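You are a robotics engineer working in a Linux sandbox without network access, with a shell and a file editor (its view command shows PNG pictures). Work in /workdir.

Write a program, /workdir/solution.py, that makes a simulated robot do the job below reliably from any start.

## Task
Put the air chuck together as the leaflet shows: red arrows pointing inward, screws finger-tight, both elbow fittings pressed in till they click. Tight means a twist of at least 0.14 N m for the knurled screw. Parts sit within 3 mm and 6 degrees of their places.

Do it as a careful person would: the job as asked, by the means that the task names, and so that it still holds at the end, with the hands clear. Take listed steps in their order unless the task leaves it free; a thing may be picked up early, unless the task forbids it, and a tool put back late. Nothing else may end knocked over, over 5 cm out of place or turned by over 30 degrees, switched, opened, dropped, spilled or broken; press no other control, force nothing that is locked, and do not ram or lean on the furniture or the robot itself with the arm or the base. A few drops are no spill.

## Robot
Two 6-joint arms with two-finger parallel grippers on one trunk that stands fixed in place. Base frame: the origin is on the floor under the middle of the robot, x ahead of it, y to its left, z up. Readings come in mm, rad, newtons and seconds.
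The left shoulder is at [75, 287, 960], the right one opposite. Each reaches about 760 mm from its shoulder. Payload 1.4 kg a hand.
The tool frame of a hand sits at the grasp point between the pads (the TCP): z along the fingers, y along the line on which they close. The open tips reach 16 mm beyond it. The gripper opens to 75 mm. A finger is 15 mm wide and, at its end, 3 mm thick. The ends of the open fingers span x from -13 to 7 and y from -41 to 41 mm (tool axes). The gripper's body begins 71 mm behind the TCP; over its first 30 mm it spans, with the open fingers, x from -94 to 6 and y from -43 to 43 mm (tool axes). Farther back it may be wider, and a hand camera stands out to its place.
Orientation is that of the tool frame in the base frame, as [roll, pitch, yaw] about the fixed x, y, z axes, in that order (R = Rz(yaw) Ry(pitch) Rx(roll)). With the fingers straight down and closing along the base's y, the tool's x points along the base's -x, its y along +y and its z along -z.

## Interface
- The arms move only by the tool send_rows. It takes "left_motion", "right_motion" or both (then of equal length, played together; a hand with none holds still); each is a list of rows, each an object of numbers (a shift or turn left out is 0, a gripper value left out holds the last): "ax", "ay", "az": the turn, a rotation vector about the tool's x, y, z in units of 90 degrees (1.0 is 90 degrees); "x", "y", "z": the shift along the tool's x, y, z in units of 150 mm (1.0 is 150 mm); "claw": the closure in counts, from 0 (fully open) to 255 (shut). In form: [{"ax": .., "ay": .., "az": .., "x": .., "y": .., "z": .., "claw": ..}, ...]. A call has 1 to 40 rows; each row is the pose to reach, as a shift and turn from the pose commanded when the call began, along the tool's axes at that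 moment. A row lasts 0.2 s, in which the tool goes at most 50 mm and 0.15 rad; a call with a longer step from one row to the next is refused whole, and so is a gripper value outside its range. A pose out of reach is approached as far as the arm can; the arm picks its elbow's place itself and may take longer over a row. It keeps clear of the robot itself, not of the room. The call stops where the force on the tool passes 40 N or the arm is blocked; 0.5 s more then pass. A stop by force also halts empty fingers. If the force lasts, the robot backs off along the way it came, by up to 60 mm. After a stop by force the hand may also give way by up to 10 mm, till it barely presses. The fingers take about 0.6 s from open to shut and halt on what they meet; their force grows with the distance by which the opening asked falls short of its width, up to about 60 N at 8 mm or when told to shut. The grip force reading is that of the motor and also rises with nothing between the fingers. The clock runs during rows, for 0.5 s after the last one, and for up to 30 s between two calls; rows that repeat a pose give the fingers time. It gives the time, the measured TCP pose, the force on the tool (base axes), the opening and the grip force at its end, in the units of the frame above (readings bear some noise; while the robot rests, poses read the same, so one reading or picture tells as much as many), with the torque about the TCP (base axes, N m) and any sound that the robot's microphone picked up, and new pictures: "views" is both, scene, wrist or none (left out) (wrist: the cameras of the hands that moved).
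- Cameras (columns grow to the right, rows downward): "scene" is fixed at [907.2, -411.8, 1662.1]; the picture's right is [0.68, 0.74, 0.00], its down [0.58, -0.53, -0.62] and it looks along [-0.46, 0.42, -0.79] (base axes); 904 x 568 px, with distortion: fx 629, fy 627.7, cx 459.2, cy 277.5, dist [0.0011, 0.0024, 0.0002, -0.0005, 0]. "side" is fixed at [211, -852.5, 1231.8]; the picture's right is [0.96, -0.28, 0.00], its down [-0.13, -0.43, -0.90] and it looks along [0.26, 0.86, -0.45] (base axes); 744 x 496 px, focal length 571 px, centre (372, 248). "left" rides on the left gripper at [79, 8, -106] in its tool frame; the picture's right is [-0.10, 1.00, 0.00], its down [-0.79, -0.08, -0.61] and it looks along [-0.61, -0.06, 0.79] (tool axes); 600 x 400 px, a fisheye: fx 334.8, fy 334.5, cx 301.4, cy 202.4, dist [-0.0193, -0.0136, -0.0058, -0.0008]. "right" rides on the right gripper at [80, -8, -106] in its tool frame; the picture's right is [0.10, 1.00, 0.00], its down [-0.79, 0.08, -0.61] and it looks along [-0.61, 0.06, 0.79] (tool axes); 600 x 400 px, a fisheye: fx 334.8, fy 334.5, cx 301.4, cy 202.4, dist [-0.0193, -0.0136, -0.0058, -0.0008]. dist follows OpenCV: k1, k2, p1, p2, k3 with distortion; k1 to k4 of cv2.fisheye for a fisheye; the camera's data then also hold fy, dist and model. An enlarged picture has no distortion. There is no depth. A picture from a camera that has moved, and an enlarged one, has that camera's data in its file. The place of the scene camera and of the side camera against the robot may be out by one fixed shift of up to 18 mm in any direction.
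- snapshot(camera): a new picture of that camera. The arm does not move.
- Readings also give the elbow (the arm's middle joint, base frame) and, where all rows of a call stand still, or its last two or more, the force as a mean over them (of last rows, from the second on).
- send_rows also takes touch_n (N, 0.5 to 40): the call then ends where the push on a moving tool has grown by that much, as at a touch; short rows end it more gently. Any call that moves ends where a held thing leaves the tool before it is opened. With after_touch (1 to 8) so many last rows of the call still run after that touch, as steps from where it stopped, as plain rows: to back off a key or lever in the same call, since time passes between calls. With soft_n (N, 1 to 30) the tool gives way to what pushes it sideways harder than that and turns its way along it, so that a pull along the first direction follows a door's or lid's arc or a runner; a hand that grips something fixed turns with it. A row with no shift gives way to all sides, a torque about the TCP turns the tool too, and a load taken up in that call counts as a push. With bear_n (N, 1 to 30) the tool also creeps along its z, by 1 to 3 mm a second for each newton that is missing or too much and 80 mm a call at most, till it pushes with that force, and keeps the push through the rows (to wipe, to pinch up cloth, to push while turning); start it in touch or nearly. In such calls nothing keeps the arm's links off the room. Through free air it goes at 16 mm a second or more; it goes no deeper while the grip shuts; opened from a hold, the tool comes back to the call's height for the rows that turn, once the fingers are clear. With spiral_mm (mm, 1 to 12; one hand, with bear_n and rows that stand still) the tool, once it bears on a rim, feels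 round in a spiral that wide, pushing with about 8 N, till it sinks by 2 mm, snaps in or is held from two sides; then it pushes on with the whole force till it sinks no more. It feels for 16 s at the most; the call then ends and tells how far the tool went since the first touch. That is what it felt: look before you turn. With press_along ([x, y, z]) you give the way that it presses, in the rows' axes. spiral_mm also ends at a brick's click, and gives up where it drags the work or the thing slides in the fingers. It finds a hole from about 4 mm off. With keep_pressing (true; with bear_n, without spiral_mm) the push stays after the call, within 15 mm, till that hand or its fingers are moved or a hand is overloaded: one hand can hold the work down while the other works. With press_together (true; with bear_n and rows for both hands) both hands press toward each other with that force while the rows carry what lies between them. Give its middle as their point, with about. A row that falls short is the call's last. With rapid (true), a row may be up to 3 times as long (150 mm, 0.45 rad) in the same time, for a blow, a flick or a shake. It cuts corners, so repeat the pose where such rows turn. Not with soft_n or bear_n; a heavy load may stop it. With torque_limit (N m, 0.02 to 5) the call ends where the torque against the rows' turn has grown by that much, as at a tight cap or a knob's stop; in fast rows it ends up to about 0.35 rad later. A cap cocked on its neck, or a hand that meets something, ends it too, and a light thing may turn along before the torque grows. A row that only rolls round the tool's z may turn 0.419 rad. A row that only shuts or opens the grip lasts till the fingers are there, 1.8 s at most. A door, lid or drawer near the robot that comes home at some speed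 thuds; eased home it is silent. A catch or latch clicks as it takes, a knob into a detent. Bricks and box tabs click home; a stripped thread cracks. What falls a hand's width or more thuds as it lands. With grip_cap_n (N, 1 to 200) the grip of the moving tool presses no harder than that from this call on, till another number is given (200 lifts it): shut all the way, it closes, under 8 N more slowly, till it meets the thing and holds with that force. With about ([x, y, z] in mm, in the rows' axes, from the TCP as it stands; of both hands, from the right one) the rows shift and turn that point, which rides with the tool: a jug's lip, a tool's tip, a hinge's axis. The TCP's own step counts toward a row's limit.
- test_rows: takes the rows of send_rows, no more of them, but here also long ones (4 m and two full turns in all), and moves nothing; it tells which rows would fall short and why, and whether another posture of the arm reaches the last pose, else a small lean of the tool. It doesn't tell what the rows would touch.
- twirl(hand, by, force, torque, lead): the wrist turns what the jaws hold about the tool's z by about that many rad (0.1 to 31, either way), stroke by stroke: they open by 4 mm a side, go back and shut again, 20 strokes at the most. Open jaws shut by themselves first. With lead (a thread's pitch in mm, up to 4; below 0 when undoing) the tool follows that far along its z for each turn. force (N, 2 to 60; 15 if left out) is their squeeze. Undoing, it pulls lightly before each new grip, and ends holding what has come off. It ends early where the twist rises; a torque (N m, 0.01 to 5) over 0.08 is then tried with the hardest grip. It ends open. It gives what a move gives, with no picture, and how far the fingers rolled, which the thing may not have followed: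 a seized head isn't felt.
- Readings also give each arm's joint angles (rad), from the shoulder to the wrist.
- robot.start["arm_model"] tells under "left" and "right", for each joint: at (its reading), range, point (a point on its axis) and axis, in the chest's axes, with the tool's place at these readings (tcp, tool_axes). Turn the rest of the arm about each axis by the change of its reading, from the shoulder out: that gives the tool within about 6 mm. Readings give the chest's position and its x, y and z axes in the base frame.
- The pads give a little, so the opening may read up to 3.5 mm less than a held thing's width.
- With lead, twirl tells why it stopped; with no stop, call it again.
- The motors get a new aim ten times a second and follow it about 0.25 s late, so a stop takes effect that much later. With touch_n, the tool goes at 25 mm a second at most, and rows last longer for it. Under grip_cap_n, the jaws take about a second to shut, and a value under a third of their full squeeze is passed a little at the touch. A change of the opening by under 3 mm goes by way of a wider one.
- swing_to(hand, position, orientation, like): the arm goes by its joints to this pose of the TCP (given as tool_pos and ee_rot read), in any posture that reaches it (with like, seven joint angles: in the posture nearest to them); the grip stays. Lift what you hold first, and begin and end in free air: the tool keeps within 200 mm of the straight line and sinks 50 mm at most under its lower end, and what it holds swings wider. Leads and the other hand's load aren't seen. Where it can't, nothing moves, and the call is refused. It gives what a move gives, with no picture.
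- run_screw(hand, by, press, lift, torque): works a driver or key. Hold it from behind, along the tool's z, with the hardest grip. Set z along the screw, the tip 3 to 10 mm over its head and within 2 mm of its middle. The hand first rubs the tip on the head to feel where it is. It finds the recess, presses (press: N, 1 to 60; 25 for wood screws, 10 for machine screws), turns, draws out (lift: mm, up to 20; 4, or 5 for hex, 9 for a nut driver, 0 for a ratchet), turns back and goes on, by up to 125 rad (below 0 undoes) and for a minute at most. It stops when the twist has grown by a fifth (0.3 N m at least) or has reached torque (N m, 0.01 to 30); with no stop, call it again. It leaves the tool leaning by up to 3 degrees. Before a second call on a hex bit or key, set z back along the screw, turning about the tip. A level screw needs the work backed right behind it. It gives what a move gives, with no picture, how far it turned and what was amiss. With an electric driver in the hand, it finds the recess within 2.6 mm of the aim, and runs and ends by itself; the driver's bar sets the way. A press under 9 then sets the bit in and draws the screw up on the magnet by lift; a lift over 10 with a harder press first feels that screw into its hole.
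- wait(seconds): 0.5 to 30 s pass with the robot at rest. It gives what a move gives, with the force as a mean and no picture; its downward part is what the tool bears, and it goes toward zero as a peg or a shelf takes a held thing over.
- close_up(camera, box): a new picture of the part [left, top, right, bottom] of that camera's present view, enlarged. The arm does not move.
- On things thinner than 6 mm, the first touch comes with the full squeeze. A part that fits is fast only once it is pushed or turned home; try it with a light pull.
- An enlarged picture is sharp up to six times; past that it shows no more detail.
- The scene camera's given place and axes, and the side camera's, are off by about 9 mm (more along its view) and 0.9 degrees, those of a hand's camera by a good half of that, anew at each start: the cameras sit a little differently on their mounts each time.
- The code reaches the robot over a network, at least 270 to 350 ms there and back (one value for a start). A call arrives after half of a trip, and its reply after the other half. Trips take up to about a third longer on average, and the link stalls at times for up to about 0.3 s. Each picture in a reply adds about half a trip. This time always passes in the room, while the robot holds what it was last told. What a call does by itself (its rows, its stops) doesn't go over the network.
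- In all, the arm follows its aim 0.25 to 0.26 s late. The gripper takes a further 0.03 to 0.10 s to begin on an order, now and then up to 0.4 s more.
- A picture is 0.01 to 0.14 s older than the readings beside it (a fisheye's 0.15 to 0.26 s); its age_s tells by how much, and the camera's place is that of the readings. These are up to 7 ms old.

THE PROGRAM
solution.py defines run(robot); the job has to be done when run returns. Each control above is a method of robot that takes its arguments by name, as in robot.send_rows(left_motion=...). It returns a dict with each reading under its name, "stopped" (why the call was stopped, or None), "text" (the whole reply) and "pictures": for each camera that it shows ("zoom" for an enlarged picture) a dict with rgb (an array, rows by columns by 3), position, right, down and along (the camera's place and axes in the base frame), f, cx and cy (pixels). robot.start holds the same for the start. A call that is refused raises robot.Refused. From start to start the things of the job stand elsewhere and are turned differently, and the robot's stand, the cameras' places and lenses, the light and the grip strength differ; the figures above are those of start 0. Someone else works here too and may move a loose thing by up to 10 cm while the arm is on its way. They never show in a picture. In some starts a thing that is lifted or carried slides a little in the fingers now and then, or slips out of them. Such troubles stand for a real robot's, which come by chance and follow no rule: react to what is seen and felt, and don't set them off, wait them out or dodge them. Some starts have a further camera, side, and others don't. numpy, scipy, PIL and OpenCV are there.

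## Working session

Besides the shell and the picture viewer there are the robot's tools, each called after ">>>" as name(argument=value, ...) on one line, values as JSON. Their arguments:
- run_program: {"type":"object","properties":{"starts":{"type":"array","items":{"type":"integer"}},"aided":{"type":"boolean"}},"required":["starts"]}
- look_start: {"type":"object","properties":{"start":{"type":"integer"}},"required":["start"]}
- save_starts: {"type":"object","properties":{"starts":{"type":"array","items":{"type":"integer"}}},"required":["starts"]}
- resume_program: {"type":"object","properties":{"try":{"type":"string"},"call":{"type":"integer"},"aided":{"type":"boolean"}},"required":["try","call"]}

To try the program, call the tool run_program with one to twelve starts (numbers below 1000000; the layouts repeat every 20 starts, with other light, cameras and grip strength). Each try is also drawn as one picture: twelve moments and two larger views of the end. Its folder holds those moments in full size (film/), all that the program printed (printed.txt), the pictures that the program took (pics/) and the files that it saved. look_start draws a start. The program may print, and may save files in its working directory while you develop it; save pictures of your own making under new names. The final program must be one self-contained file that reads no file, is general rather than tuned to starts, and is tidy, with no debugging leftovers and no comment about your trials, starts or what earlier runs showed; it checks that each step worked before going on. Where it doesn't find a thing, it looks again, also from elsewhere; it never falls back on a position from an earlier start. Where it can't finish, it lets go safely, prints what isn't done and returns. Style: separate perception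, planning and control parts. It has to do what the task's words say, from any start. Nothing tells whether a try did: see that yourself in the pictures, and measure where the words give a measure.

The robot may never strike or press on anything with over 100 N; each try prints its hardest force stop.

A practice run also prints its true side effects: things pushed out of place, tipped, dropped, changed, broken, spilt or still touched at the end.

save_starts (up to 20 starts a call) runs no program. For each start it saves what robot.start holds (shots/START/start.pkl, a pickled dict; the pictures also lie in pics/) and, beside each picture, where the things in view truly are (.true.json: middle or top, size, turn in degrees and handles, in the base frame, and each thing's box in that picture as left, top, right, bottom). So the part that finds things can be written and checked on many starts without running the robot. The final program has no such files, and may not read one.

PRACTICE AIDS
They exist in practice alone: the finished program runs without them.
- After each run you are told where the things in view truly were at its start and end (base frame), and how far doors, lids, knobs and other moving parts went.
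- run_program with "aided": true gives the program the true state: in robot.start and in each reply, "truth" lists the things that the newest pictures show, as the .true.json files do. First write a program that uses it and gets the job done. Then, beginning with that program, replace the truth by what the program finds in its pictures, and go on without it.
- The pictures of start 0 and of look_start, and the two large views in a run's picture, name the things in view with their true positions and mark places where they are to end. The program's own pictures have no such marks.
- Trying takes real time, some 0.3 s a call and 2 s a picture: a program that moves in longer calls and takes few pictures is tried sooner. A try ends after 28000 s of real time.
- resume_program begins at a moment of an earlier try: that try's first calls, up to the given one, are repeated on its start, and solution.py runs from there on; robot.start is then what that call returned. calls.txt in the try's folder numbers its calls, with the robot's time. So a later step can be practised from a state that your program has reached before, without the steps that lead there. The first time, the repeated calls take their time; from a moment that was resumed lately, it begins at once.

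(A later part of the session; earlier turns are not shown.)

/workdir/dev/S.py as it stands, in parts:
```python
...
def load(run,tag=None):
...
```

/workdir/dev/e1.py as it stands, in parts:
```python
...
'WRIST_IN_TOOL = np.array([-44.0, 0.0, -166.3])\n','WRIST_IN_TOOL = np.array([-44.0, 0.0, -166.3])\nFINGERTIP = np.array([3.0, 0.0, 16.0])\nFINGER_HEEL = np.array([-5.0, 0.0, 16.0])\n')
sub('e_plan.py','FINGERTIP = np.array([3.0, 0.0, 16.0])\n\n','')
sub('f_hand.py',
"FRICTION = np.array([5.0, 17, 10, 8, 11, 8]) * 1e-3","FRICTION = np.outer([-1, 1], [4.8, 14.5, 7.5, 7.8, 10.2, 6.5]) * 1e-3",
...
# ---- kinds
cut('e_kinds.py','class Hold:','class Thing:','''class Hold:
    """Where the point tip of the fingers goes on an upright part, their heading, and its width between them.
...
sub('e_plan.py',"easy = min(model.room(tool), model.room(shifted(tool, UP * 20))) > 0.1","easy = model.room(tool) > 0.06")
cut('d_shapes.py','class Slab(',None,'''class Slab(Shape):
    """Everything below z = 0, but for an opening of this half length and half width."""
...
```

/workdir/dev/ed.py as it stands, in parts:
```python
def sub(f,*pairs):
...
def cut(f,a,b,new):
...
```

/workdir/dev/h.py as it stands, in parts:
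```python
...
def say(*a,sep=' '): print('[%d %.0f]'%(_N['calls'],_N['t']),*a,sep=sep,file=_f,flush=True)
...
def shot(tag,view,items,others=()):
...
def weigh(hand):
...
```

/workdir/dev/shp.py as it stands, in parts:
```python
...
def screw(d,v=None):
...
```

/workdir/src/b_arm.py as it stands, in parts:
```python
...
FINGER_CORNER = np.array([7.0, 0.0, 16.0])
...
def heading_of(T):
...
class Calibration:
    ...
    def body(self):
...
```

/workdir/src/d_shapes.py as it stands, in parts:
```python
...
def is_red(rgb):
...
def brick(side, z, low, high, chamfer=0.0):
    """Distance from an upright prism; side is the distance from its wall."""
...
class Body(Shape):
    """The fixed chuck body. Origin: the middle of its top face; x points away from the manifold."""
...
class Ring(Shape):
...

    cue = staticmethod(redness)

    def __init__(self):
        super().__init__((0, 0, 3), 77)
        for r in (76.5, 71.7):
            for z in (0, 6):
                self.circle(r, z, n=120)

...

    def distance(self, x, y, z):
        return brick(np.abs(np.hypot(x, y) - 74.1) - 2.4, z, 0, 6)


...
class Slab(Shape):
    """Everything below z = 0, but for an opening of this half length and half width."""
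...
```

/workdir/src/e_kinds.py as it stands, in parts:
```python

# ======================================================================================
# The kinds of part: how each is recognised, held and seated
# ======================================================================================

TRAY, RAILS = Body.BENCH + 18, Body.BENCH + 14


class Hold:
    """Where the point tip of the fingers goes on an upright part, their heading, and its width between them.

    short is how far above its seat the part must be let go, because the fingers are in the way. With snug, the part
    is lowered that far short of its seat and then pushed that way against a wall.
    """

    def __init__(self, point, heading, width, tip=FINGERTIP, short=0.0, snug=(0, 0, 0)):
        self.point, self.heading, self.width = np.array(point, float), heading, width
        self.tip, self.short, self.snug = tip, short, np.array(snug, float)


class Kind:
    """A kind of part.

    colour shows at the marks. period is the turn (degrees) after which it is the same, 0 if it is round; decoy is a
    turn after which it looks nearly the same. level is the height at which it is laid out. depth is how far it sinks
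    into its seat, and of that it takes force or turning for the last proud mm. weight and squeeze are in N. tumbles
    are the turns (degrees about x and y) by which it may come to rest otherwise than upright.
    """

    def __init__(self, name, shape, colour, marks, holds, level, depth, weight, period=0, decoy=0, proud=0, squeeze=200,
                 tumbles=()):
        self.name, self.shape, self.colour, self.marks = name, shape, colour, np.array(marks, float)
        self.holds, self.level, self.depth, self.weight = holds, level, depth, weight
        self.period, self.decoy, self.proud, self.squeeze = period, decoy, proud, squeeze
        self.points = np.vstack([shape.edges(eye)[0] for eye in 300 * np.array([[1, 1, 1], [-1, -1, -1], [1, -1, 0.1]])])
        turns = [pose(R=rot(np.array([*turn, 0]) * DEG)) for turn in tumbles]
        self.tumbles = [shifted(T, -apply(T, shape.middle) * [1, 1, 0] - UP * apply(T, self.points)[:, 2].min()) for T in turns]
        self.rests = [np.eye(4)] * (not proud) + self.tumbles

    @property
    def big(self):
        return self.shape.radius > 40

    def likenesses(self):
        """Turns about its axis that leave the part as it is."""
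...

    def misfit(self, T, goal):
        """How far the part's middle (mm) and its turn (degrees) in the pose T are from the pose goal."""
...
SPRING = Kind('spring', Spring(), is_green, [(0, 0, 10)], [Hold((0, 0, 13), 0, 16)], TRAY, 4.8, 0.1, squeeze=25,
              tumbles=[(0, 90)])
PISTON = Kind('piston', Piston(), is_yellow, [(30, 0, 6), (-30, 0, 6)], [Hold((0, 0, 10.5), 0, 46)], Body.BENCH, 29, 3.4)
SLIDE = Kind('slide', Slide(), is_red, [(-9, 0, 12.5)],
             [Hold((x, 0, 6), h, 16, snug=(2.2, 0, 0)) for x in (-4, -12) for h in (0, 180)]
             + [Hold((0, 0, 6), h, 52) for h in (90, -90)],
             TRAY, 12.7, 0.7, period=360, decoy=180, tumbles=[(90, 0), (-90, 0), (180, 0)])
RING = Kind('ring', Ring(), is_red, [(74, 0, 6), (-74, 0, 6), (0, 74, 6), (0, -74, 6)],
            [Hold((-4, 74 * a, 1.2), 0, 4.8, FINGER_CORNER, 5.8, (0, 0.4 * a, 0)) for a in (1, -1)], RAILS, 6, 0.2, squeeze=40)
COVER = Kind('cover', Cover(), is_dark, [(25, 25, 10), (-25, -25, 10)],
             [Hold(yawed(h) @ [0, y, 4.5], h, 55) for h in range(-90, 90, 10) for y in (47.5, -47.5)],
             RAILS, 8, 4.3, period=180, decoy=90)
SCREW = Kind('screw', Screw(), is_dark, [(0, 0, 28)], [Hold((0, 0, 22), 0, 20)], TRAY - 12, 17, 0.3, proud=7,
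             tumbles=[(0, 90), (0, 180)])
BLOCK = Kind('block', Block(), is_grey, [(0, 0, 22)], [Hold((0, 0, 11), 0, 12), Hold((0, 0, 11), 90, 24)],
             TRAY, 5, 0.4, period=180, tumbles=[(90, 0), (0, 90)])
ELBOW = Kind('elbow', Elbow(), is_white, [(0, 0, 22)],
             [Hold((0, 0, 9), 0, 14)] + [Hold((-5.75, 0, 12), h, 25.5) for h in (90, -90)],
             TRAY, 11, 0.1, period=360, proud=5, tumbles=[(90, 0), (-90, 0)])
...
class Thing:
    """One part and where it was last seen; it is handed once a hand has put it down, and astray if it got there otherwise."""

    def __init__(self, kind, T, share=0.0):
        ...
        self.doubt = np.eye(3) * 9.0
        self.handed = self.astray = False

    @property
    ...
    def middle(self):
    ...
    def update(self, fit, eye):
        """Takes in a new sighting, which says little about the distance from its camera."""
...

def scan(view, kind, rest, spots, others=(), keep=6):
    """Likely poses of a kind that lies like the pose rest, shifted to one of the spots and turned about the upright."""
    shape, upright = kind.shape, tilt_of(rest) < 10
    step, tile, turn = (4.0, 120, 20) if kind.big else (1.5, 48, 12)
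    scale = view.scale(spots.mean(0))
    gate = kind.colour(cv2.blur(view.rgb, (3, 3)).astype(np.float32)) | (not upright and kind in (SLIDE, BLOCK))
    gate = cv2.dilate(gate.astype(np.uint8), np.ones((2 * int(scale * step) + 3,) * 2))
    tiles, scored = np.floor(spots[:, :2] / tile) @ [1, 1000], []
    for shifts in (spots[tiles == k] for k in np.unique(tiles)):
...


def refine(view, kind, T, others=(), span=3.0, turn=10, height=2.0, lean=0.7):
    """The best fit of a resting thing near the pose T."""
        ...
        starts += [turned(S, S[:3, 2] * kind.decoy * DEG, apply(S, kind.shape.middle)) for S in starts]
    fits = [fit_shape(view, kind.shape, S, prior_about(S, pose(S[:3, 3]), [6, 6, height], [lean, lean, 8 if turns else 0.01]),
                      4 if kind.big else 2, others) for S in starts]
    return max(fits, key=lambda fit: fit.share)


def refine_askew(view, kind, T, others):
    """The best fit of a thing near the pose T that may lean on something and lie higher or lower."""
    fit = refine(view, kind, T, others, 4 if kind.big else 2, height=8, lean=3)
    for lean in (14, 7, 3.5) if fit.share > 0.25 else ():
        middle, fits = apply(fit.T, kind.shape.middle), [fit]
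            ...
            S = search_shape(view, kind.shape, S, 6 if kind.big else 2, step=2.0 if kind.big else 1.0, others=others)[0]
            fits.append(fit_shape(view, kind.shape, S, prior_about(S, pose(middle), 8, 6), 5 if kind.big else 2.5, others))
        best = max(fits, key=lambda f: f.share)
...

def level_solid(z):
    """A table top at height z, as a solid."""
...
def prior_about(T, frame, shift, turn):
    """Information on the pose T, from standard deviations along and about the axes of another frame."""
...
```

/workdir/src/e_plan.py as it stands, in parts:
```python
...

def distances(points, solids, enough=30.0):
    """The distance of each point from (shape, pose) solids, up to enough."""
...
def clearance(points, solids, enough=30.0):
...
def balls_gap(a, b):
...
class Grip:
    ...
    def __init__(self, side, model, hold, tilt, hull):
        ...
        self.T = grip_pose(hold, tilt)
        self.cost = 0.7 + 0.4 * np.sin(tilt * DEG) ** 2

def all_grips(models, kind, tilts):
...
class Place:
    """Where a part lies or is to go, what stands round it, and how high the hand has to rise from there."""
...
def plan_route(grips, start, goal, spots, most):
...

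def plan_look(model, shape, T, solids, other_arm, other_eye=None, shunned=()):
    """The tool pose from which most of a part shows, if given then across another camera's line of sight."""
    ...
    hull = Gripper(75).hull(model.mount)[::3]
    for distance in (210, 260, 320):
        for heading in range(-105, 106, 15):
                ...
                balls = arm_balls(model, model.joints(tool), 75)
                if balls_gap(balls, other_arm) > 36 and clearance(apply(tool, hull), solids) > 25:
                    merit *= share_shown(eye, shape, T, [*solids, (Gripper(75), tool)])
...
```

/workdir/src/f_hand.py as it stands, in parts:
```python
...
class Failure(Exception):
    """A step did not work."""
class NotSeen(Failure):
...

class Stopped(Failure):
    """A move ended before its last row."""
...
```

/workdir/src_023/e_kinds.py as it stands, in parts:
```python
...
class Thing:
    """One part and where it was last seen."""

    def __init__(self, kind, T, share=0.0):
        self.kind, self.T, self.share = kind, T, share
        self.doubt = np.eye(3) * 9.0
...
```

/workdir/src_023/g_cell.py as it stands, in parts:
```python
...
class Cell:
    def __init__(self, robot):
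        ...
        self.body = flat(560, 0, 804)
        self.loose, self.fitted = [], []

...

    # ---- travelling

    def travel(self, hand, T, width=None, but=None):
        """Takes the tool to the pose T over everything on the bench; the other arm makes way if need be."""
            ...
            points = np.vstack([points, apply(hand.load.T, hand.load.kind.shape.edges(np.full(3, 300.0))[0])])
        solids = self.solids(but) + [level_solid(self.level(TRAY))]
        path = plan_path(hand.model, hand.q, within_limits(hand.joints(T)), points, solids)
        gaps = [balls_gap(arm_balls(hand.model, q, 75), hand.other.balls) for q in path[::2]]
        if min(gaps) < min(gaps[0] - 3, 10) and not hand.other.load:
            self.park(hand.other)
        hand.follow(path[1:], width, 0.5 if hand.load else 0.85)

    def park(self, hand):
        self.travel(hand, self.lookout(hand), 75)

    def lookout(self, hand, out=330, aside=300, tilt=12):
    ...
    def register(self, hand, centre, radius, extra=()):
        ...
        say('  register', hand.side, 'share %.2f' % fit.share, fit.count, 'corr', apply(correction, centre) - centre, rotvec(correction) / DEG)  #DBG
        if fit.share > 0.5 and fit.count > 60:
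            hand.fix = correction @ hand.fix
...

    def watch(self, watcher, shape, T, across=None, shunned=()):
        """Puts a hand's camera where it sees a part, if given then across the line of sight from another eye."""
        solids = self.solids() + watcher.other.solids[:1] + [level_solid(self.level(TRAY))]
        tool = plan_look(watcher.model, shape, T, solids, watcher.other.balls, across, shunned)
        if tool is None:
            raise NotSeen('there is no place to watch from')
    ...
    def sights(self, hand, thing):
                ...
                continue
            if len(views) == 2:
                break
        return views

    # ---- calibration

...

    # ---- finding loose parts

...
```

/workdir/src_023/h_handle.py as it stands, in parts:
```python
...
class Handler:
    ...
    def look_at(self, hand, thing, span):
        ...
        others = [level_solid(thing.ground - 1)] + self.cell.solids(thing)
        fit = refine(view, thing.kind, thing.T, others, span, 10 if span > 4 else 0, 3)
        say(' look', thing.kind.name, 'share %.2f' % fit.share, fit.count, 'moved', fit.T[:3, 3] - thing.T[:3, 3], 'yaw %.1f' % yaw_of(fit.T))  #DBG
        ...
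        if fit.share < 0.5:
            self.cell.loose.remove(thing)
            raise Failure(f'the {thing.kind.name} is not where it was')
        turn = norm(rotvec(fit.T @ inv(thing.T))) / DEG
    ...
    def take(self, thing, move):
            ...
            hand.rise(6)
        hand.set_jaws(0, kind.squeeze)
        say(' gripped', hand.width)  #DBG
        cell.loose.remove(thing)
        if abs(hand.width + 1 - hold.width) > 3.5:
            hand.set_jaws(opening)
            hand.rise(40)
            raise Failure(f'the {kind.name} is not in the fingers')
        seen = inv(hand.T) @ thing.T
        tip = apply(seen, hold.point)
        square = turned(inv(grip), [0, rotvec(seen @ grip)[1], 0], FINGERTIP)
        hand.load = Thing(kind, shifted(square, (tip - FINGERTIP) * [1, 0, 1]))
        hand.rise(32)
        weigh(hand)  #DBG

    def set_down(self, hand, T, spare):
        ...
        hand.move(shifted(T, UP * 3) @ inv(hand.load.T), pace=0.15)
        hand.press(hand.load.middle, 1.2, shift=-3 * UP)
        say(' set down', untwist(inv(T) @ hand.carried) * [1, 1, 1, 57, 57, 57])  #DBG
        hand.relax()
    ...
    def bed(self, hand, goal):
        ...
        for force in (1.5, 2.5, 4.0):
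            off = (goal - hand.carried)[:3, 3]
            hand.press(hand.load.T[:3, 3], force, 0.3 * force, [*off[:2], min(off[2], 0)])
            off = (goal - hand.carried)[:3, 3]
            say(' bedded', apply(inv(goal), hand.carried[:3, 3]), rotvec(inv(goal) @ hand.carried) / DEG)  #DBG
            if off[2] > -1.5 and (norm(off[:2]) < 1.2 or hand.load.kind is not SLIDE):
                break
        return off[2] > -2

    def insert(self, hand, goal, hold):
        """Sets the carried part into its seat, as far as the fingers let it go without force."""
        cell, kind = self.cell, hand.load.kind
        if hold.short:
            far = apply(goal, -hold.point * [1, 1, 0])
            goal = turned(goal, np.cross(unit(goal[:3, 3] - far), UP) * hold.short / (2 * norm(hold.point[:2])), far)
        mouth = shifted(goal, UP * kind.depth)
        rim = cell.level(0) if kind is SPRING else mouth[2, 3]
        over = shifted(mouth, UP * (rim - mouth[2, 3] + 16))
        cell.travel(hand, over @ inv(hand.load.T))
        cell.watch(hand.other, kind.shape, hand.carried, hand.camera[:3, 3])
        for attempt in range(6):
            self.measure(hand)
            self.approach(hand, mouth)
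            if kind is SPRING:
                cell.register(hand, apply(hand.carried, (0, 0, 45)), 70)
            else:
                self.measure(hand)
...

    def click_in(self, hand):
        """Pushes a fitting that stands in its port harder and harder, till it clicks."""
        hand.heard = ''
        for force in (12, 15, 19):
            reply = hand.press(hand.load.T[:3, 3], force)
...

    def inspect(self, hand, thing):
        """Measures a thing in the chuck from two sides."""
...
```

View /workdir/dev/t.png

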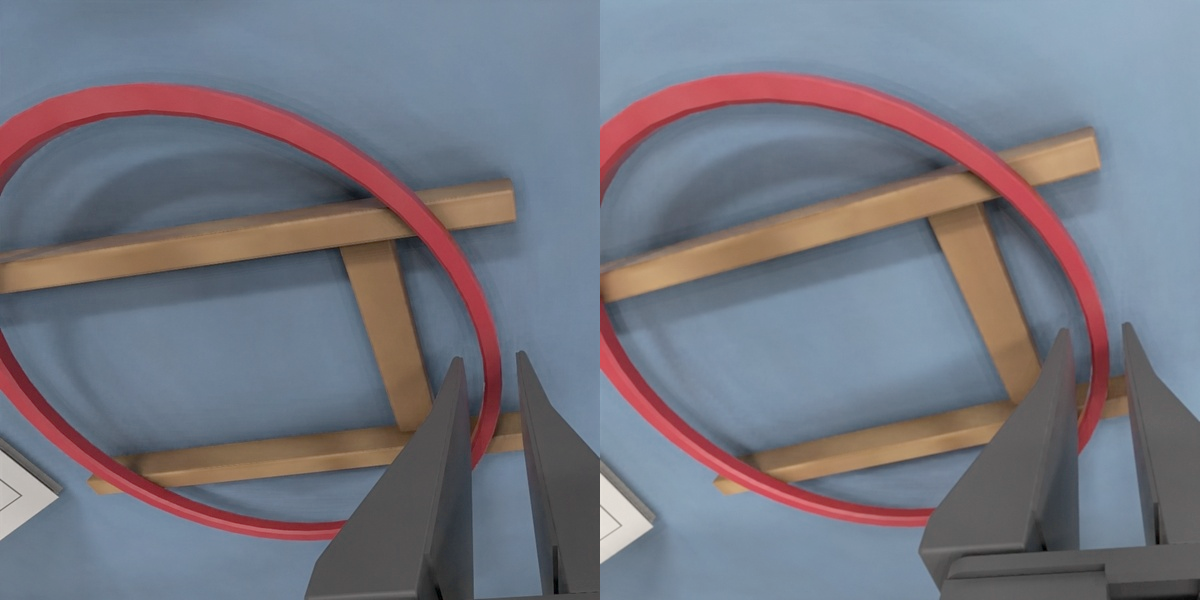

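```bash
cd /workdir/dev; cat > e2.py <<'E'
from ed import *
sub('d_shapes.py','''    cue = staticmethod(redness)
''','''    cue = staticmethod(redness)
    rough = 0.3
''','''        for r in (76.5, 71.7):
            for z in (0, 6):''','''        for r in (76.1, 70.9):
            for z in (0.5, 5.5):''','brick(np.abs(np.hypot(x, y) - 74.1) - 2.4, z, 0, 6)','brick(np.abs(np.hypot(x, y) - 73.5) - 2.5, z, 0.5, 5.5)')
sub('e_kinds.py','Hold((-4, 74 * a, 1.2), 0, 4.8, FINGER_CORNER, 5.8, (0, 0.4 * a, 0))','Hold((-3, 73.5 * a, 1), 0, 5, FINGER_CORNER, 6, (0, 0.3 * a, 0))',
'''    is lowered that far short of its seat and then pushed that way against a wall.
''','''    is lowered that far short of its seat and then pushed that way against a wall. A hold that is unsure is avoided.
''','short=0.0, snug=(0, 0, 0)):','short=0.0, snug=(0, 0, 0), unsure=False):',
"self.tip, self.short, self.snug = tip, short, np.array(snug, float)","self.tip, self.short, self.snug, self.unsure = tip, short, np.array(snug, float), unsure",
'Hold((-5.75, 0, 12), h, 25.5)','Hold((-5.75, 0, 12), h, 25.5, unsure=True)',
'''def scan(view, kind, rest, spots, others=(), keep=6):
    """Likely poses of a kind that lies like the pose rest, shifted to one of the spots and turned about the upright."""
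    shape, upright = kind.shape, tilt_of(rest) < 10
    step, tile, turn = (4.0, 120, 20) if kind.big else (1.5, 48, 12)
    scale = view.scale(spots.mean(0))
    gate = kind.colour(cv2.blur(view.rgb, (3, 3)).astype(np.float32)) | (not upright and kind in (SLIDE, BLOCK))
    gate = cv2.dilate(gate.astype(np.uint8), np.ones((2 * int(scale * step) + 3,) * 2))
''','''def spots_in(kind, x0, x1, y0, y1, z):
    """A level grid of rows and columns that is fine enough to find a kind of part on it."""
    xs, ys = np.arange(x0, x1, kind.grain), np.arange(y0, y1, kind.grain)
    return (level_grid(xs, ys) + UP * z).reshape(len(ys), len(xs), 3)


def scan(view, kind, rest, spots, others=(), keep=6, alone=False):
    """Likely poses of a kind that lies like the pose rest, shifted to one of the spots and turned about the upright.

    With alone, only patches of its colour that are not much larger than itself are tried.
    """
    shape, upright, spots = kind.shape, tilt_of(rest) < 10, spots.reshape(-1, 3)
    step, tile, turn = (kind.grain, 120, 20) if kind.big else (kind.grain, 48, 12)
    scale = view.scale(spots.mean(0))
    shiny = not upright and kind in (SLIDE, BLOCK)
    gate = (kind.colour(cv2.blur(view.rgb, (3, 3)).astype(np.float32)) | shiny).astype(np.uint8)
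    if alone:
        _, labels, stats, _ = cv2.connectedComponentsWithStats(gate)
        gate[(stats[:, 2:4].max(1) > 70 * scale)[labels]] = 0
    gate = cv2.dilate(gate, np.ones((2 * int(scale * step) + 3,) * 2))
''',
'''    def likenesses(self):''','''    @property
    def grain(self):
        return 4.0 if self.big else 1.5

    def likenesses(self):''',
'''def refine(view''','''def fit_part(views, kind, T, prior, reach, others):
    """Fits a part's edges; a slide's fit counts for less where its arrow would show but no red does."""
    fit = fit_shape(views, kind.shape, T, prior, reach, others)
    arrow = apply(fit.T, kind.marks + UP * 0.2)
    for view in views if kind is SLIDE else ():
        faces = unit(view.camera[:3, 3] - arrow[0]) @ fit.T[:3, 2] > 0.25
        if faces and in_sight(view, arrow, [*view.blockers, *others])[0]:
            red = is_red(sample(view.rgb, view.project(arrow)[None]).astype(np.float32)).any()
            fit.share += (0.05 if red else -0.3) / len(views)
    return fit


def refine(view''',
'''    fits = [fit_shape(view, kind.shape, S, prior_about(S, pose(S[:3, 3]), [6, 6, height], [lean, lean, 8 if turns else 0.01]),
                      4 if kind.big else 2, others) for S in starts]''','''    doubt = [6, 6, height], [lean, lean, 8 if turns else 0.01]
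    fits = [fit_part([view], kind, S, prior_about(S, pose(S[:3, 3]), *doubt), 4 if kind.big else 2, others) for S in starts]''',
'fits.append(fit_shape(view, kind.shape, S, prior_about','fits.append(fit_part([view], kind, S, prior_about',
"        self.handed = self.astray = False\n","        self.handed = self.astray = self.fast = False\n",
'''    """One part and where it was last seen; it is handed once a hand has put it down, and astray if it got there otherwise."""''',
'''    """One part and where it was last seen.

    It is handed if a hand has put it there, astray if it has fallen there, and fast if it can no longer be lifted.
    """''')
sub('e_plan.py','self.cost = 0.7 + 0.4 * np.sin(tilt * DEG) ** 2','self.cost = 0.7 + 0.4 * np.sin(tilt * DEG) ** 2 + hold.unsure',
'balls_gap(balls, other_arm) > 36','balls_gap(balls, other_arm) > ARM_GAP + 2',
'def distances(','ARM_GAP = 24.0\n\n\ndef distances(',
'other_eye=None, shunned=()):','other_eye, shunned, ranges):','for distance in (210, 260, 320):','for distance in ranges:')
sub('g_cell.py','self.loose, self.fitted = [], []','self.loose, self.fitted, self.missing = [], [], []',
'def travel(self, hand, T, width=None, but=None):','def travel(self, hand, T, width=None, first=True):',
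'solids = self.solids(but) + [level_solid(self.level(TRAY))]','solids = self.solids() + [level_solid(self.level(TRAY))]',
'''        if min(gaps) < min(gaps[0] - 3, 10) and not hand.other.load:
            self.park(hand.other)''','''        if first and not hand.other.load and (min(gaps) < min(gaps[0] - 3, ARM_GAP) or gaps[-1] < ARM_GAP):
            self.park(hand.other, first=False)''',
'''    def park(self, hand):
        self.travel(hand, self.lookout(hand), 75)
''','''    def park(self, hand, first=True):
        if norm(hand.T[:3, 3] - self.lookout(hand)[:3, 3]) > 25 or hand.width < 70:
            self.travel(hand, self.lookout(hand), 75, first)
''',
'if fit.share > 0.5 and fit.count > 60:','if fit.share > 0.5 and fit.count * fit.share > 28:',
'across=None, shunned=()):','across=None, shunned=(), ranges=(210, 260, 320)):',
'''        tool = plan_look(watcher.model, shape, T, solids, watcher.other.balls, across, shunned)
''','''        centres, radii = watcher.other.balls
        swept = np.vstack([centres + UP * z for z in (-15, 15, 45)]), np.tile(radii, 3)
        tool = plan_look(watcher.model, shape, T, solids, swept, across, shunned, ranges)
''')
cut('g_cell.py','    # ---- finding loose parts',None,'''
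# ======================================================================================
# Finding the loose parts, as they are laid out or wherever they have got to
# ======================================================================================


class Finder:
    STATIONS = [(330, 300, 12), (380, 220, 20), (360, 380, 8)]

    def __init__(self, cell):
        self.cell = cell

    def is_new(self, kind, fit):
        """Whether a fit is good, and not that of a thing which is known already."""
        known = [thing.solid for thing in self.cell.fitted + self.cell.loose]
        core = apply(fit.T, kind.marks if kind.big else [kind.shape.middle])
        return fit.share > (0.45 if kind.big else 0.62) and fit.count > 40 and (kind.big or clearance(core, known) > 1)

    def laid_out(self, view, kind, area):
        """Fits of a kind that stands as it is laid out, within area (x0, x1, y0, y1)."""
        support = [level_solid(self.cell.level(TRAY if kind is SCREW else kind.level) - 1)]
        spots = spots_in(kind, *area, self.cell.level(kind.level))
        poses = scan(view, kind, np.eye(4), spots, support, 3 if kind.big else 8, alone=not kind.big)
        return sorted((refine(view, kind, T, support) for T in poses), key=lambda fit: -fit.share)

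    def survey(self, hand, kinds, station=STATIONS[0]):
        """Looks over one half of the bench and notes the parts of these kinds that stand there as laid out."""
        cell, sign = self.cell, hand.linkage.sign
        cell.travel(hand, cell.lookout(hand, *station), 75)
        across = sorted((90 * sign, 540 * sign))
        view = cell.view(hand, [(x, y, cell.level(TRAY)) for x in (320, 740) for y in across])
        for kind in kinds:
            cell.loose = [t for t in cell.loose if t.kind is not kind or t.T[1, 3] * sign < 0 or t.handed or t.astray]
            for fit in self.laid_out(view, kind, (320, 740 if kind.big else 530, *across)):
                if self.is_new(kind, fit) and clearance(apply(fit.T, kind.marks), cell.solids()) > 4:
                    cell.loose.append(Thing(kind, fit.T, fit.share))
        say('survey', *[(t.kind.name, round(t.share, 2), *t.T[:3, 3].round().tolist(), round(float(yaw_of(t.T)))) for t in cell.loose])  #DBG
        shot('survey', view, [t.solid for t in cell.loose])  #DBG

    def resting_spots(self, kind, area):
        """A grid over the area at the height where a part would come to rest: on the chuck, or about on the bench."""
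        cell = self.cell
        spots = spots_in(kind, *area, 0)
        chuck = [(BODY, cell.body)] + [thing.solid for thing in cell.fitted if thing.kind in (PISTON, COVER)]
        heights = np.full(spots.shape[:2], cell.level(Body.BENCH + 9))
        for z in map(cell.level, (Body.FLOOR, Body.MANIFOLD, -23, Body.NOTCH, 0, 10)):
            heights[distances(spots.reshape(-1, 3) + UP * (z - 1), chuck).reshape(heights.shape) < 0] = z
        size = 2 * int((kind.shape.radius if kind.big else 7) / kind.grain) + 3
        heights = cv2.morphologyEx(heights, cv2.MORPH_CLOSE, cv2.getStructuringElement(cv2.MORPH_ELLIPSE, (size, size)))
        return (spots + UP * heights[..., None]).reshape(-1, 3)

    def candidates(self, view, kind, area):
        """Fits of a part that may lie anyhow within the area, the best first."""
        cell, spots = self.cell, self.resting_spots(kind, area)
        spots = spots[distances(spots + UP * 6, [thing.solid for thing in cell.loose]) > 0]
        poses = [T for rest in kind.rests for T in scan(view, kind, rest, spots, keep=3)]
        fits = [refine(view, kind, T, cell.solids(), 3, height=8, lean=3) for T in poses]
        fits = sorted((fit for fit in fits if fit.count > 40), key=lambda fit: -fit.share)
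        fits = [refine_askew(view, kind, fit, cell.solids()) for fit in fits[:4]] + self.laid_out(view, kind, area)[:4]
        return sorted((fit for fit in fits if self.is_new(kind, fit)), key=lambda fit: -fit.share)

    def confirm(self, hand, kind, fit):
        """Looks at a find from another side; returns the thing if it shows there too."""
        cell, eye = self.cell, hand.camera[:3, 3]
        thing = Thing(kind, fit.T)
        thing.doubt, thing.astray = np.eye(3) * 100, True
        thing.update(fit, eye)
        cell.watch(hand, kind.shape, thing.T, eye)
        view = cell.view(hand, ring_of_points(thing.middle, kind.shape.radius + 18, (-12, 12)))
        others = cell.solids() + [level_solid(thing.ground - 1)] * (kind is SCREW)
        starts = [shifted(thing.T, unit(eye - thing.middle) * d) for d in range(-12, 13, 4)]
        fit = max((refine(view, kind, T, others, 2, 0, 4, 4) for T in starts), key=lambda f: f.share)
        say(' confirm %.2f' % fit.share, fit.count, apply(fit.T, kind.shape.middle), fit.T[:3, 2], 'moved', apply(fit.T, kind.shape.middle) - thing.middle)  #DBG
        shot('confirm', view, [(kind.shape, fit.T)], others)  #DBG
        thing.update(fit, view.camera[:3, 3])
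        return thing if self.is_new(kind, fit) else None

    def seek(self, kind, centre, spans=(70, 120, 120, 170)):
        """Looks for a part round a point, from a new place for each span; returns whether it is found."""
        cell, eyes = self.cell, []
        hand = cell.left if centre[1] > 0 else cell.right
        target = self.resting_spots(BLOCK, (centre[0], centre[0] + 1, centre[1], centre[1] + 1))[0]
        for span in spans:
            try:
                cell.park(hand.other)
                cell.watch(hand, BLOCK.shape, pose(target), None, eyes, (290, 350))
                eyes.append(hand.camera[:3, 3])
                view = cell.view(hand, ring_of_points(target, span + kind.shape.radius))
                fits = self.candidates(view, kind, np.repeat(centre[:2], 2) + [-span, span, -span, span])
                say('seek', kind.name, centre, span, *['%.2f %s %s' % (f.share, apply(f.T, kind.shape.middle).round(), f.T[:3, 2]) for f in fits[:3]])  #DBG
                shot('seek', view, [(kind.shape, f.T) for f in fits[:3]], cell.solids()); VIEWS[-1].update(kind=kind.name, at=centre, span=span, state=snap_state(cell))  #DBG
                thing = self.confirm(hand, kind, fits[0]) if fits else None
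            except NotSeen:
                thing = None
            if thing:
                cell.loose.append(thing)
                return True
            hand = hand.other if abs(centre[1]) < 160 else hand
        return False

    def trace(self, thing):
        """Finds a thing again that is no longer where it was."""
        cell, count = self.cell, len(self.cell.loose)
        if not (thing.handed or thing.astray):
            hand = cell.left if thing.T[1, 3] > 0 else cell.right
            self.survey(hand, [thing.kind])
        if len(cell.loose) <= count:
            self.seek(thing.kind, thing.middle)

    def find(self, kind):
        """The loose parts of a kind; if none is known, the whole bench is searched."""
        cell = self.cell

        def known():
            return [thing for thing in cell.loose if thing.kind is kind]

        for station in self.STATIONS:
            for hand in cell.hands:
                if not known():
                    self.survey(hand, [kind], station)
        for y in (0, 200, -200, 400, -400):
            for x in (cell.body[0, 3], 380, 700):
                if not known():
                    self.seek(kind, np.array([x, y, 0]), (110,))
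        if not known():
            raise Hopeless(f'no loose {kind.name} is found')
        return known()
''')
cut('e_kinds.py','def refine_askew(','    for lean in','''def refine_askew(view, kind, fit, others):
    """A better fit, if there is one, of a thing that may lean on something."""
''')
sub('f_hand.py','''class Stopped(''','''class Hopeless(Failure):
    """A step cannot work, however often it is tried."""


class Stopped(''')
sub('h_handle.py','fit = refine(view, thing.kind, thing.T, others, span, 10 if span > 4 else 0, 3)','fit = refine(view, thing.kind, thing.T, others, span, 10 if span > 4 else 0, 3, 2 if thing.astray else 0.7)',
'''            self.cell.loose.remove(thing)
            raise Failure(f'the {thing.kind.name} is not where it was')''','''            self.cell.miss(thing)
            raise Failure(f'the {thing.kind.name} is not where it was')''',
'''        hand.set_jaws(0, kind.squeeze)
        say(' gripped', hand.width)  #DBG
        cell.loose.remove(thing)
        if abs(hand.width + 1 - hold.width) > 3.5:
            hand.set_jaws(opening)
            hand.rise(40)
            raise Failure(f'the {kind.name} is not in the fingers')
        seen = inv(hand.T) @ thing.T
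        tip = apply(seen, hold.point)
        square = turned(inv(grip), [0, rotvec(seen @ grip)[1], 0], FINGERTIP)
        hand.load = Thing(kind, shifted(square, (tip - FINGERTIP) * [1, 0, 1]))
        hand.rise(32)
        weigh(hand)  #DBG
''','''        hand.set_jaws(0, kind.squeeze)
        say(' gripped', hand.width)  #DBG
        if not hold.spans(hand.width):
            thing.astray = True
            cell.miss(thing)
            raise Failure(f'the {kind.name} is not in the fingers')
        cell.loose.remove(thing)
        seen = inv(hand.T) @ thing.T
        square = turned(inv(grip), [0, rotvec(seen @ grip)[1], 0], hold.tip)
        hand.load = Thing(kind, shifted(square, (apply(seen, hold.point) - hold.tip) * [1, 0, 1]))
        hand.rise(32)
''',
'''        hand.press(hand.load.middle, 1.2, shift=-3 * UP)
''','''        hand.press(hand.load.middle, 1.2, 0.8 * bool(hand.load.kind.proud), (T - hand.carried)[:3, 3] * UP)
''',
'''            off = (goal - hand.carried)[:3, 3]
            say(' bedded', apply(inv(goal), hand.carried[:3, 3]), rotvec(inv(goal) @ hand.carried) / DEG)  #DBG
            if off[2] > -1.5 and (norm(off[:2]) < 1.2 or hand.load.kind is not SLIDE):
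                break
        return off[2] > -2
''','''            say(' bedded', apply(inv(goal), hand.carried[:3, 3]), rotvec(inv(goal) @ hand.carried) / DEG)  #DBG
            if hand.carried[2, 3] < goal[2, 3] + 1.5:
                break
        return hand.carried[2, 3] < goal[2, 3] + 2

    def snug(self, hand, goal, way):
        """Pushes a bedded part along a level way, against the wall that lies just beyond the pose goal."""
        for force in (1.5, 2.5, 4.0):
            missing = max((goal - hand.carried)[:3, 3] @ way, 0)
            hand.press(hand.load.T[:3, 3], 0.7, shift=way * (missing + 2.5), aside=way * force)
            say(' snug', apply(inv(goal), hand.carried[:3, 3]), rotvec(inv(goal) @ hand.carried) / DEG)  #DBG
            if (goal - hand.carried)[:3, 3] @ way < 0:
                return

    def stop_short(self, hand, seat, hold):
        """The pose in which the part is let go: with its far side in the seat, and the fingers just over the chuck."""
        if not hold.short:
            return seat
        short = hold.short + hold.point[2] - apply(inv(hand.load.T), hold.tip)[2]
        far = apply(seat, -hold.point * [1, 1, 0])
        return turned(seat, np.cross(unit(seat[:3, 3] - far), UP) * max(short, 0) / (2 * norm(hold.point[:2])), far)
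''',
'''        for force in (12, 15, 19):''','''        for force in (12, 15, 19, 24):''')
cut('h_handle.py','    def insert(','    def click_in(','''    def insert(self, hand, seat, hold):
        """Sets the carried part into its seat, as far as the fingers let it go without force."""
        cell, kind, snug = self.cell, hand.load.kind, seat[:3, :3] @ hold.snug
        rim = cell.level(0) if kind is SPRING else seat[2, 3] + kind.depth
        over = shifted(self.stop_short(hand, seat, hold), UP * (rim - seat[2, 3] + 16) - snug)
        cell.travel(hand, over @ inv(hand.load.T))
        cell.watch(hand.other, kind.shape, hand.carried, hand.camera[:3, 3])
        for _ in range(4):
            self.measure(hand)
            goal = self.stop_short(hand, seat, hold)
            mouth = shifted(goal, UP * kind.depth - snug)
            self.approach(hand, mouth)
            if kind is SPRING:
                cell.register(hand, apply(hand.carried, (0, 0, 45)), 70)
            else:
                self.measure(hand)
            self.trim(hand, mouth)
            self.land(hand, mouth[2, 3] - 1.5)
            say(' landed', apply(inv(mouth), hand.carried[:3, 3]), rotvec(inv(goal) @ hand.carried) / DEG)  #DBG
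            done = self.enter(hand, mouth) and self.bed(hand, shifted(goal, UP * kind.proud))
            if done and snug.any():
                self.snug(hand, goal, unit(snug))
            hand.relax()
            if done:
                return
            hand.rise(over[2, 3] - hand.carried[2, 3])
        raise Failure(f'the {kind.name} does not go in')

''')
cut('h_handle.py','    def inspect(',None,'''    def withdraw(self, hand):
        """Brings a hand up and out of trouble, with the part that it holds."""
        if hand.adrift:
            hand.anchor()
        if hand.shut and not hand.load:
            hand.set_jaws(hand.width + 9)
        lowest = min(apply(hand.T, FINGERTIP)[2], hand.carried[2, 3] if hand.load else np.inf)
        if lowest < self.cell.level(35):
            hand.rise(min(self.cell.level(40) - lowest, 70))

    def inspect(self, hand, thing):
        """Measures a thing at its seat from two sides; if it is out of place, then as it lies."""
        cell, kind = self.cell, thing.kind
        views, others = cell.sights(hand, thing), cell.solids(thing)
        starts = [shifted(thing.T, UP * z) for z in np.arange(0, kind.depth + 2, 2.5)]
        if kind is SLIDE:
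            starts += [thing.T @ flat(x, 0, 0, yaw) for x in (0, -4, -8) for yaw in (0, 180)]
        fit = max((fit_part(views, kind, T, spread(2, 3), 2.5, others) for T in starts), key=lambda f: f.share)
        say(' INSPECT', kind.name, len(views), 'share %.2f' % fit.share, fit.count, untwist(inv(thing.T) @ fit.T) * [1, 1, 1, 57, 57, 57])  #DBG
        for view in views:  #DBG
            shot('inspect', view, [(kind.shape, fit.T), view.chuck], others[1:])  #DBG
        if fit.share < 0.55:
            cell.miss(thing)
            raise Failure(f'the {kind.name} is not seen at its seat')
        return fit.T
''')
sub('e_kinds.py','''np.array(snug, float), unsure
''','''np.array(snug, float), unsure

    def spans(self, opening):
        """Whether shut fingers with this opening have the part between them."""
        return abs(opening + 1 - self.width) < 3.5
''')
sub('g_cell.py','''    # ---- travelling
''','''    def miss(self, thing):
        self.loose.remove(thing)
        self.missing.append(thing)

    # ---- travelling
''','''            if len(views) == 2:
                break
        return views''','''            if len(views) == 2:
                break
        if not views:
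            raise NotSeen(f'the {thing.kind.name} cannot be looked at')
        return views''')
open('../src/i_job.py','w').write('''

# ======================================================================================
# The job
# ======================================================================================

# The leaflet's steps, in stages of parts that stay in sight together: each with its seat in the chuck body's frame.
STAGES = [[(SPRING, flat(*at, -49)) for at in Body.POCKETS],
          [(PISTON, flat(0, 0, -29))],
          [(SLIDE, flat(0, 0, 0, yaw) @ flat(41.3, 0, -12.7)) for yaw in (90, -90)] + [(RING, flat(0, 0, Body.STEP))],
          [(COVER, flat(0, 0, 0))],
          [(SCREW, flat(*at, -7)) for at in Body.SCREW_HOLES],
          [(BLOCK, flat(0, 0, 0, yaw) @ flat(42, 0, 5)) for yaw in (0, 90, -90, 180)]
          + [(ELBOW, flat(*at, Body.MANIFOLD)) for at in Body.PORTS]]


class Seat:
    """The place of one part in the chuck, and the thing that has been fitted there."""

    def __init__(self, cell, kind, place):
        self.cell, self.kind, self.place, self.thing = cell, kind, place, None

    @property
    def T(self):
        return self.cell.body @ self.place

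    def holds(self, T, slack=1.0):
        """Whether a part in the pose T is in this seat; a screw need only stand in its hole."""
        off, turn = self.kind.misfit(T, self.T)
        if self.kind is SCREW:
            off[2] -= np.clip(off[2], 0, self.kind.proud)
        return norm(off) < 2.2 * slack and turn < 4.8 * slack


class Job:
    def __init__(self, cell):
        self.cell, self.finder, self.handler = cell, Finder(cell), Handler(cell)
        self.stages = [[Seat(cell, *seat) for seat in stage] for stage in STAGES]
        self.hand, self.move, self.setbacks = cell.left, None, []

    def spots(self, thing):
        """Places on the bench before the chuck where a part can be put down to be gripped anew."""
        cell, kind = self.cell, thing.kind
        bench = cell.level(Body.BENCH)
        solids = cell.solids(thing) + [level_solid(bench), (Slab(999, 110), pose((0, 0, cell.level(TRAY))))]
        poses = [flat(0, 0, 0, yaw) for yaw in range(0, kind.period or 1, 15) if not (kind.big or kind.proud)]
        if thing.tumbled:
            poses += [flat(0, 0, 0, yaw) @ T for T in kind.tumbles for yaw in range(0, 360, 30)]
        return [Place(kind, shifted(T, [cell.body[0, 3] - 185, 0, bench]), solids, 30) for T in poses]

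    def plan(self, thing, seat):
        """The next move that takes a thing toward a seat. Grips that have gone wrong on the way are avoided."""
        cell, kind = self.cell, thing.kind
        grips = all_grips(cell.models, kind, range(-44, 225, 6) if thing.tumbled else range(-20 * thing.astray, 57, 4))
        for grip in grips:
            grip.cost += 0.5 * sum(grip.resembles(other) for other in self.setbacks)
        near = cell.solids(thing) + [level_solid(thing.ground)]
        goal = Place(kind, seat.T, cell.solids(thing), kind.depth + (55 if kind is SPRING else 14), seat=True)
        trays = Slab(*[kind.shape.radius + 12] * 2), pose((*thing.middle[:2], cell.level(TRAY)))
        for solids in [near + [trays]] * thing.astray + [near]:
            for most in (0, 1, 2, 3)[not thing.handed or thing.tumbled:]:
                move = plan_route(grips, Place(kind, thing.T, solids, 30), goal, self.spots(thing), most)
                if move:
                    g = move.grip; say('PLAN', kind.name, g.side, move.last, 'tilt %.0f hd %.0f %.0f' % (g.tilt, heading_of(move.start.T @ g.T), heading_of(move.end.T @ g.T)), g.hold.point, g.hold.width, 'spare %.1f %.1f' % (move.start.spare, move.end.spare), 'up', move.start.T[:3, 2].round(1), move.end.T[:3, 2].round(1))  #DBG
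                    return move
        if thing.astray and len(self.setbacks) < 3:
            self.setbacks.append(None)
            cell.miss(thing)
            raise Failure(f'no grip takes the {kind.name} as it is seen')
        raise Hopeless(f'no grip takes the {kind.name} to its seat')

    def deliver(self):
        """Ends the present move; returns the part if it has been let go in its seat."""
        hand, move, handler, kind = self.hand, self.move, self.handler, self.hand.load.kind
        if not move.last:
            handler.set_down(hand, move.end.T, move.end.spare)
            return None
        handler.insert(hand, move.end.T, move.grip.hold)
        if kind is ELBOW:
            handler.click_in(hand)
        thing = Thing(kind, move.end.T)
        thing.handed, thing.fast = True, kind is ELBOW
        handler.let_go(hand, thing, move.end.spare, kind.depth + (50 if kind is SPRING else 25))
        return thing

    def secure(self, thing, seat):
        """Checks a part that should be in its seat, and runs it down if it is a screw."""
        cell = self.cell
        thing.T = seat.T if seat.holds(thing.T, 2) else thing.T
        T = self.handler.inspect(self.hand, thing)
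        if not seat.holds(T, 2.5 if thing.fast else 1):
            if thing.fast:
                raise Hopeless(f'the {thing.kind.name} is fast, but not in its place')
            thing.T, thing.astray, thing.doubtful = T, True, False
            return
        cell.loose.remove(thing)
        cell.fitted.append(thing)
        seat.thing = thing
''')
E
echo draft only
```

```text
draft only
```

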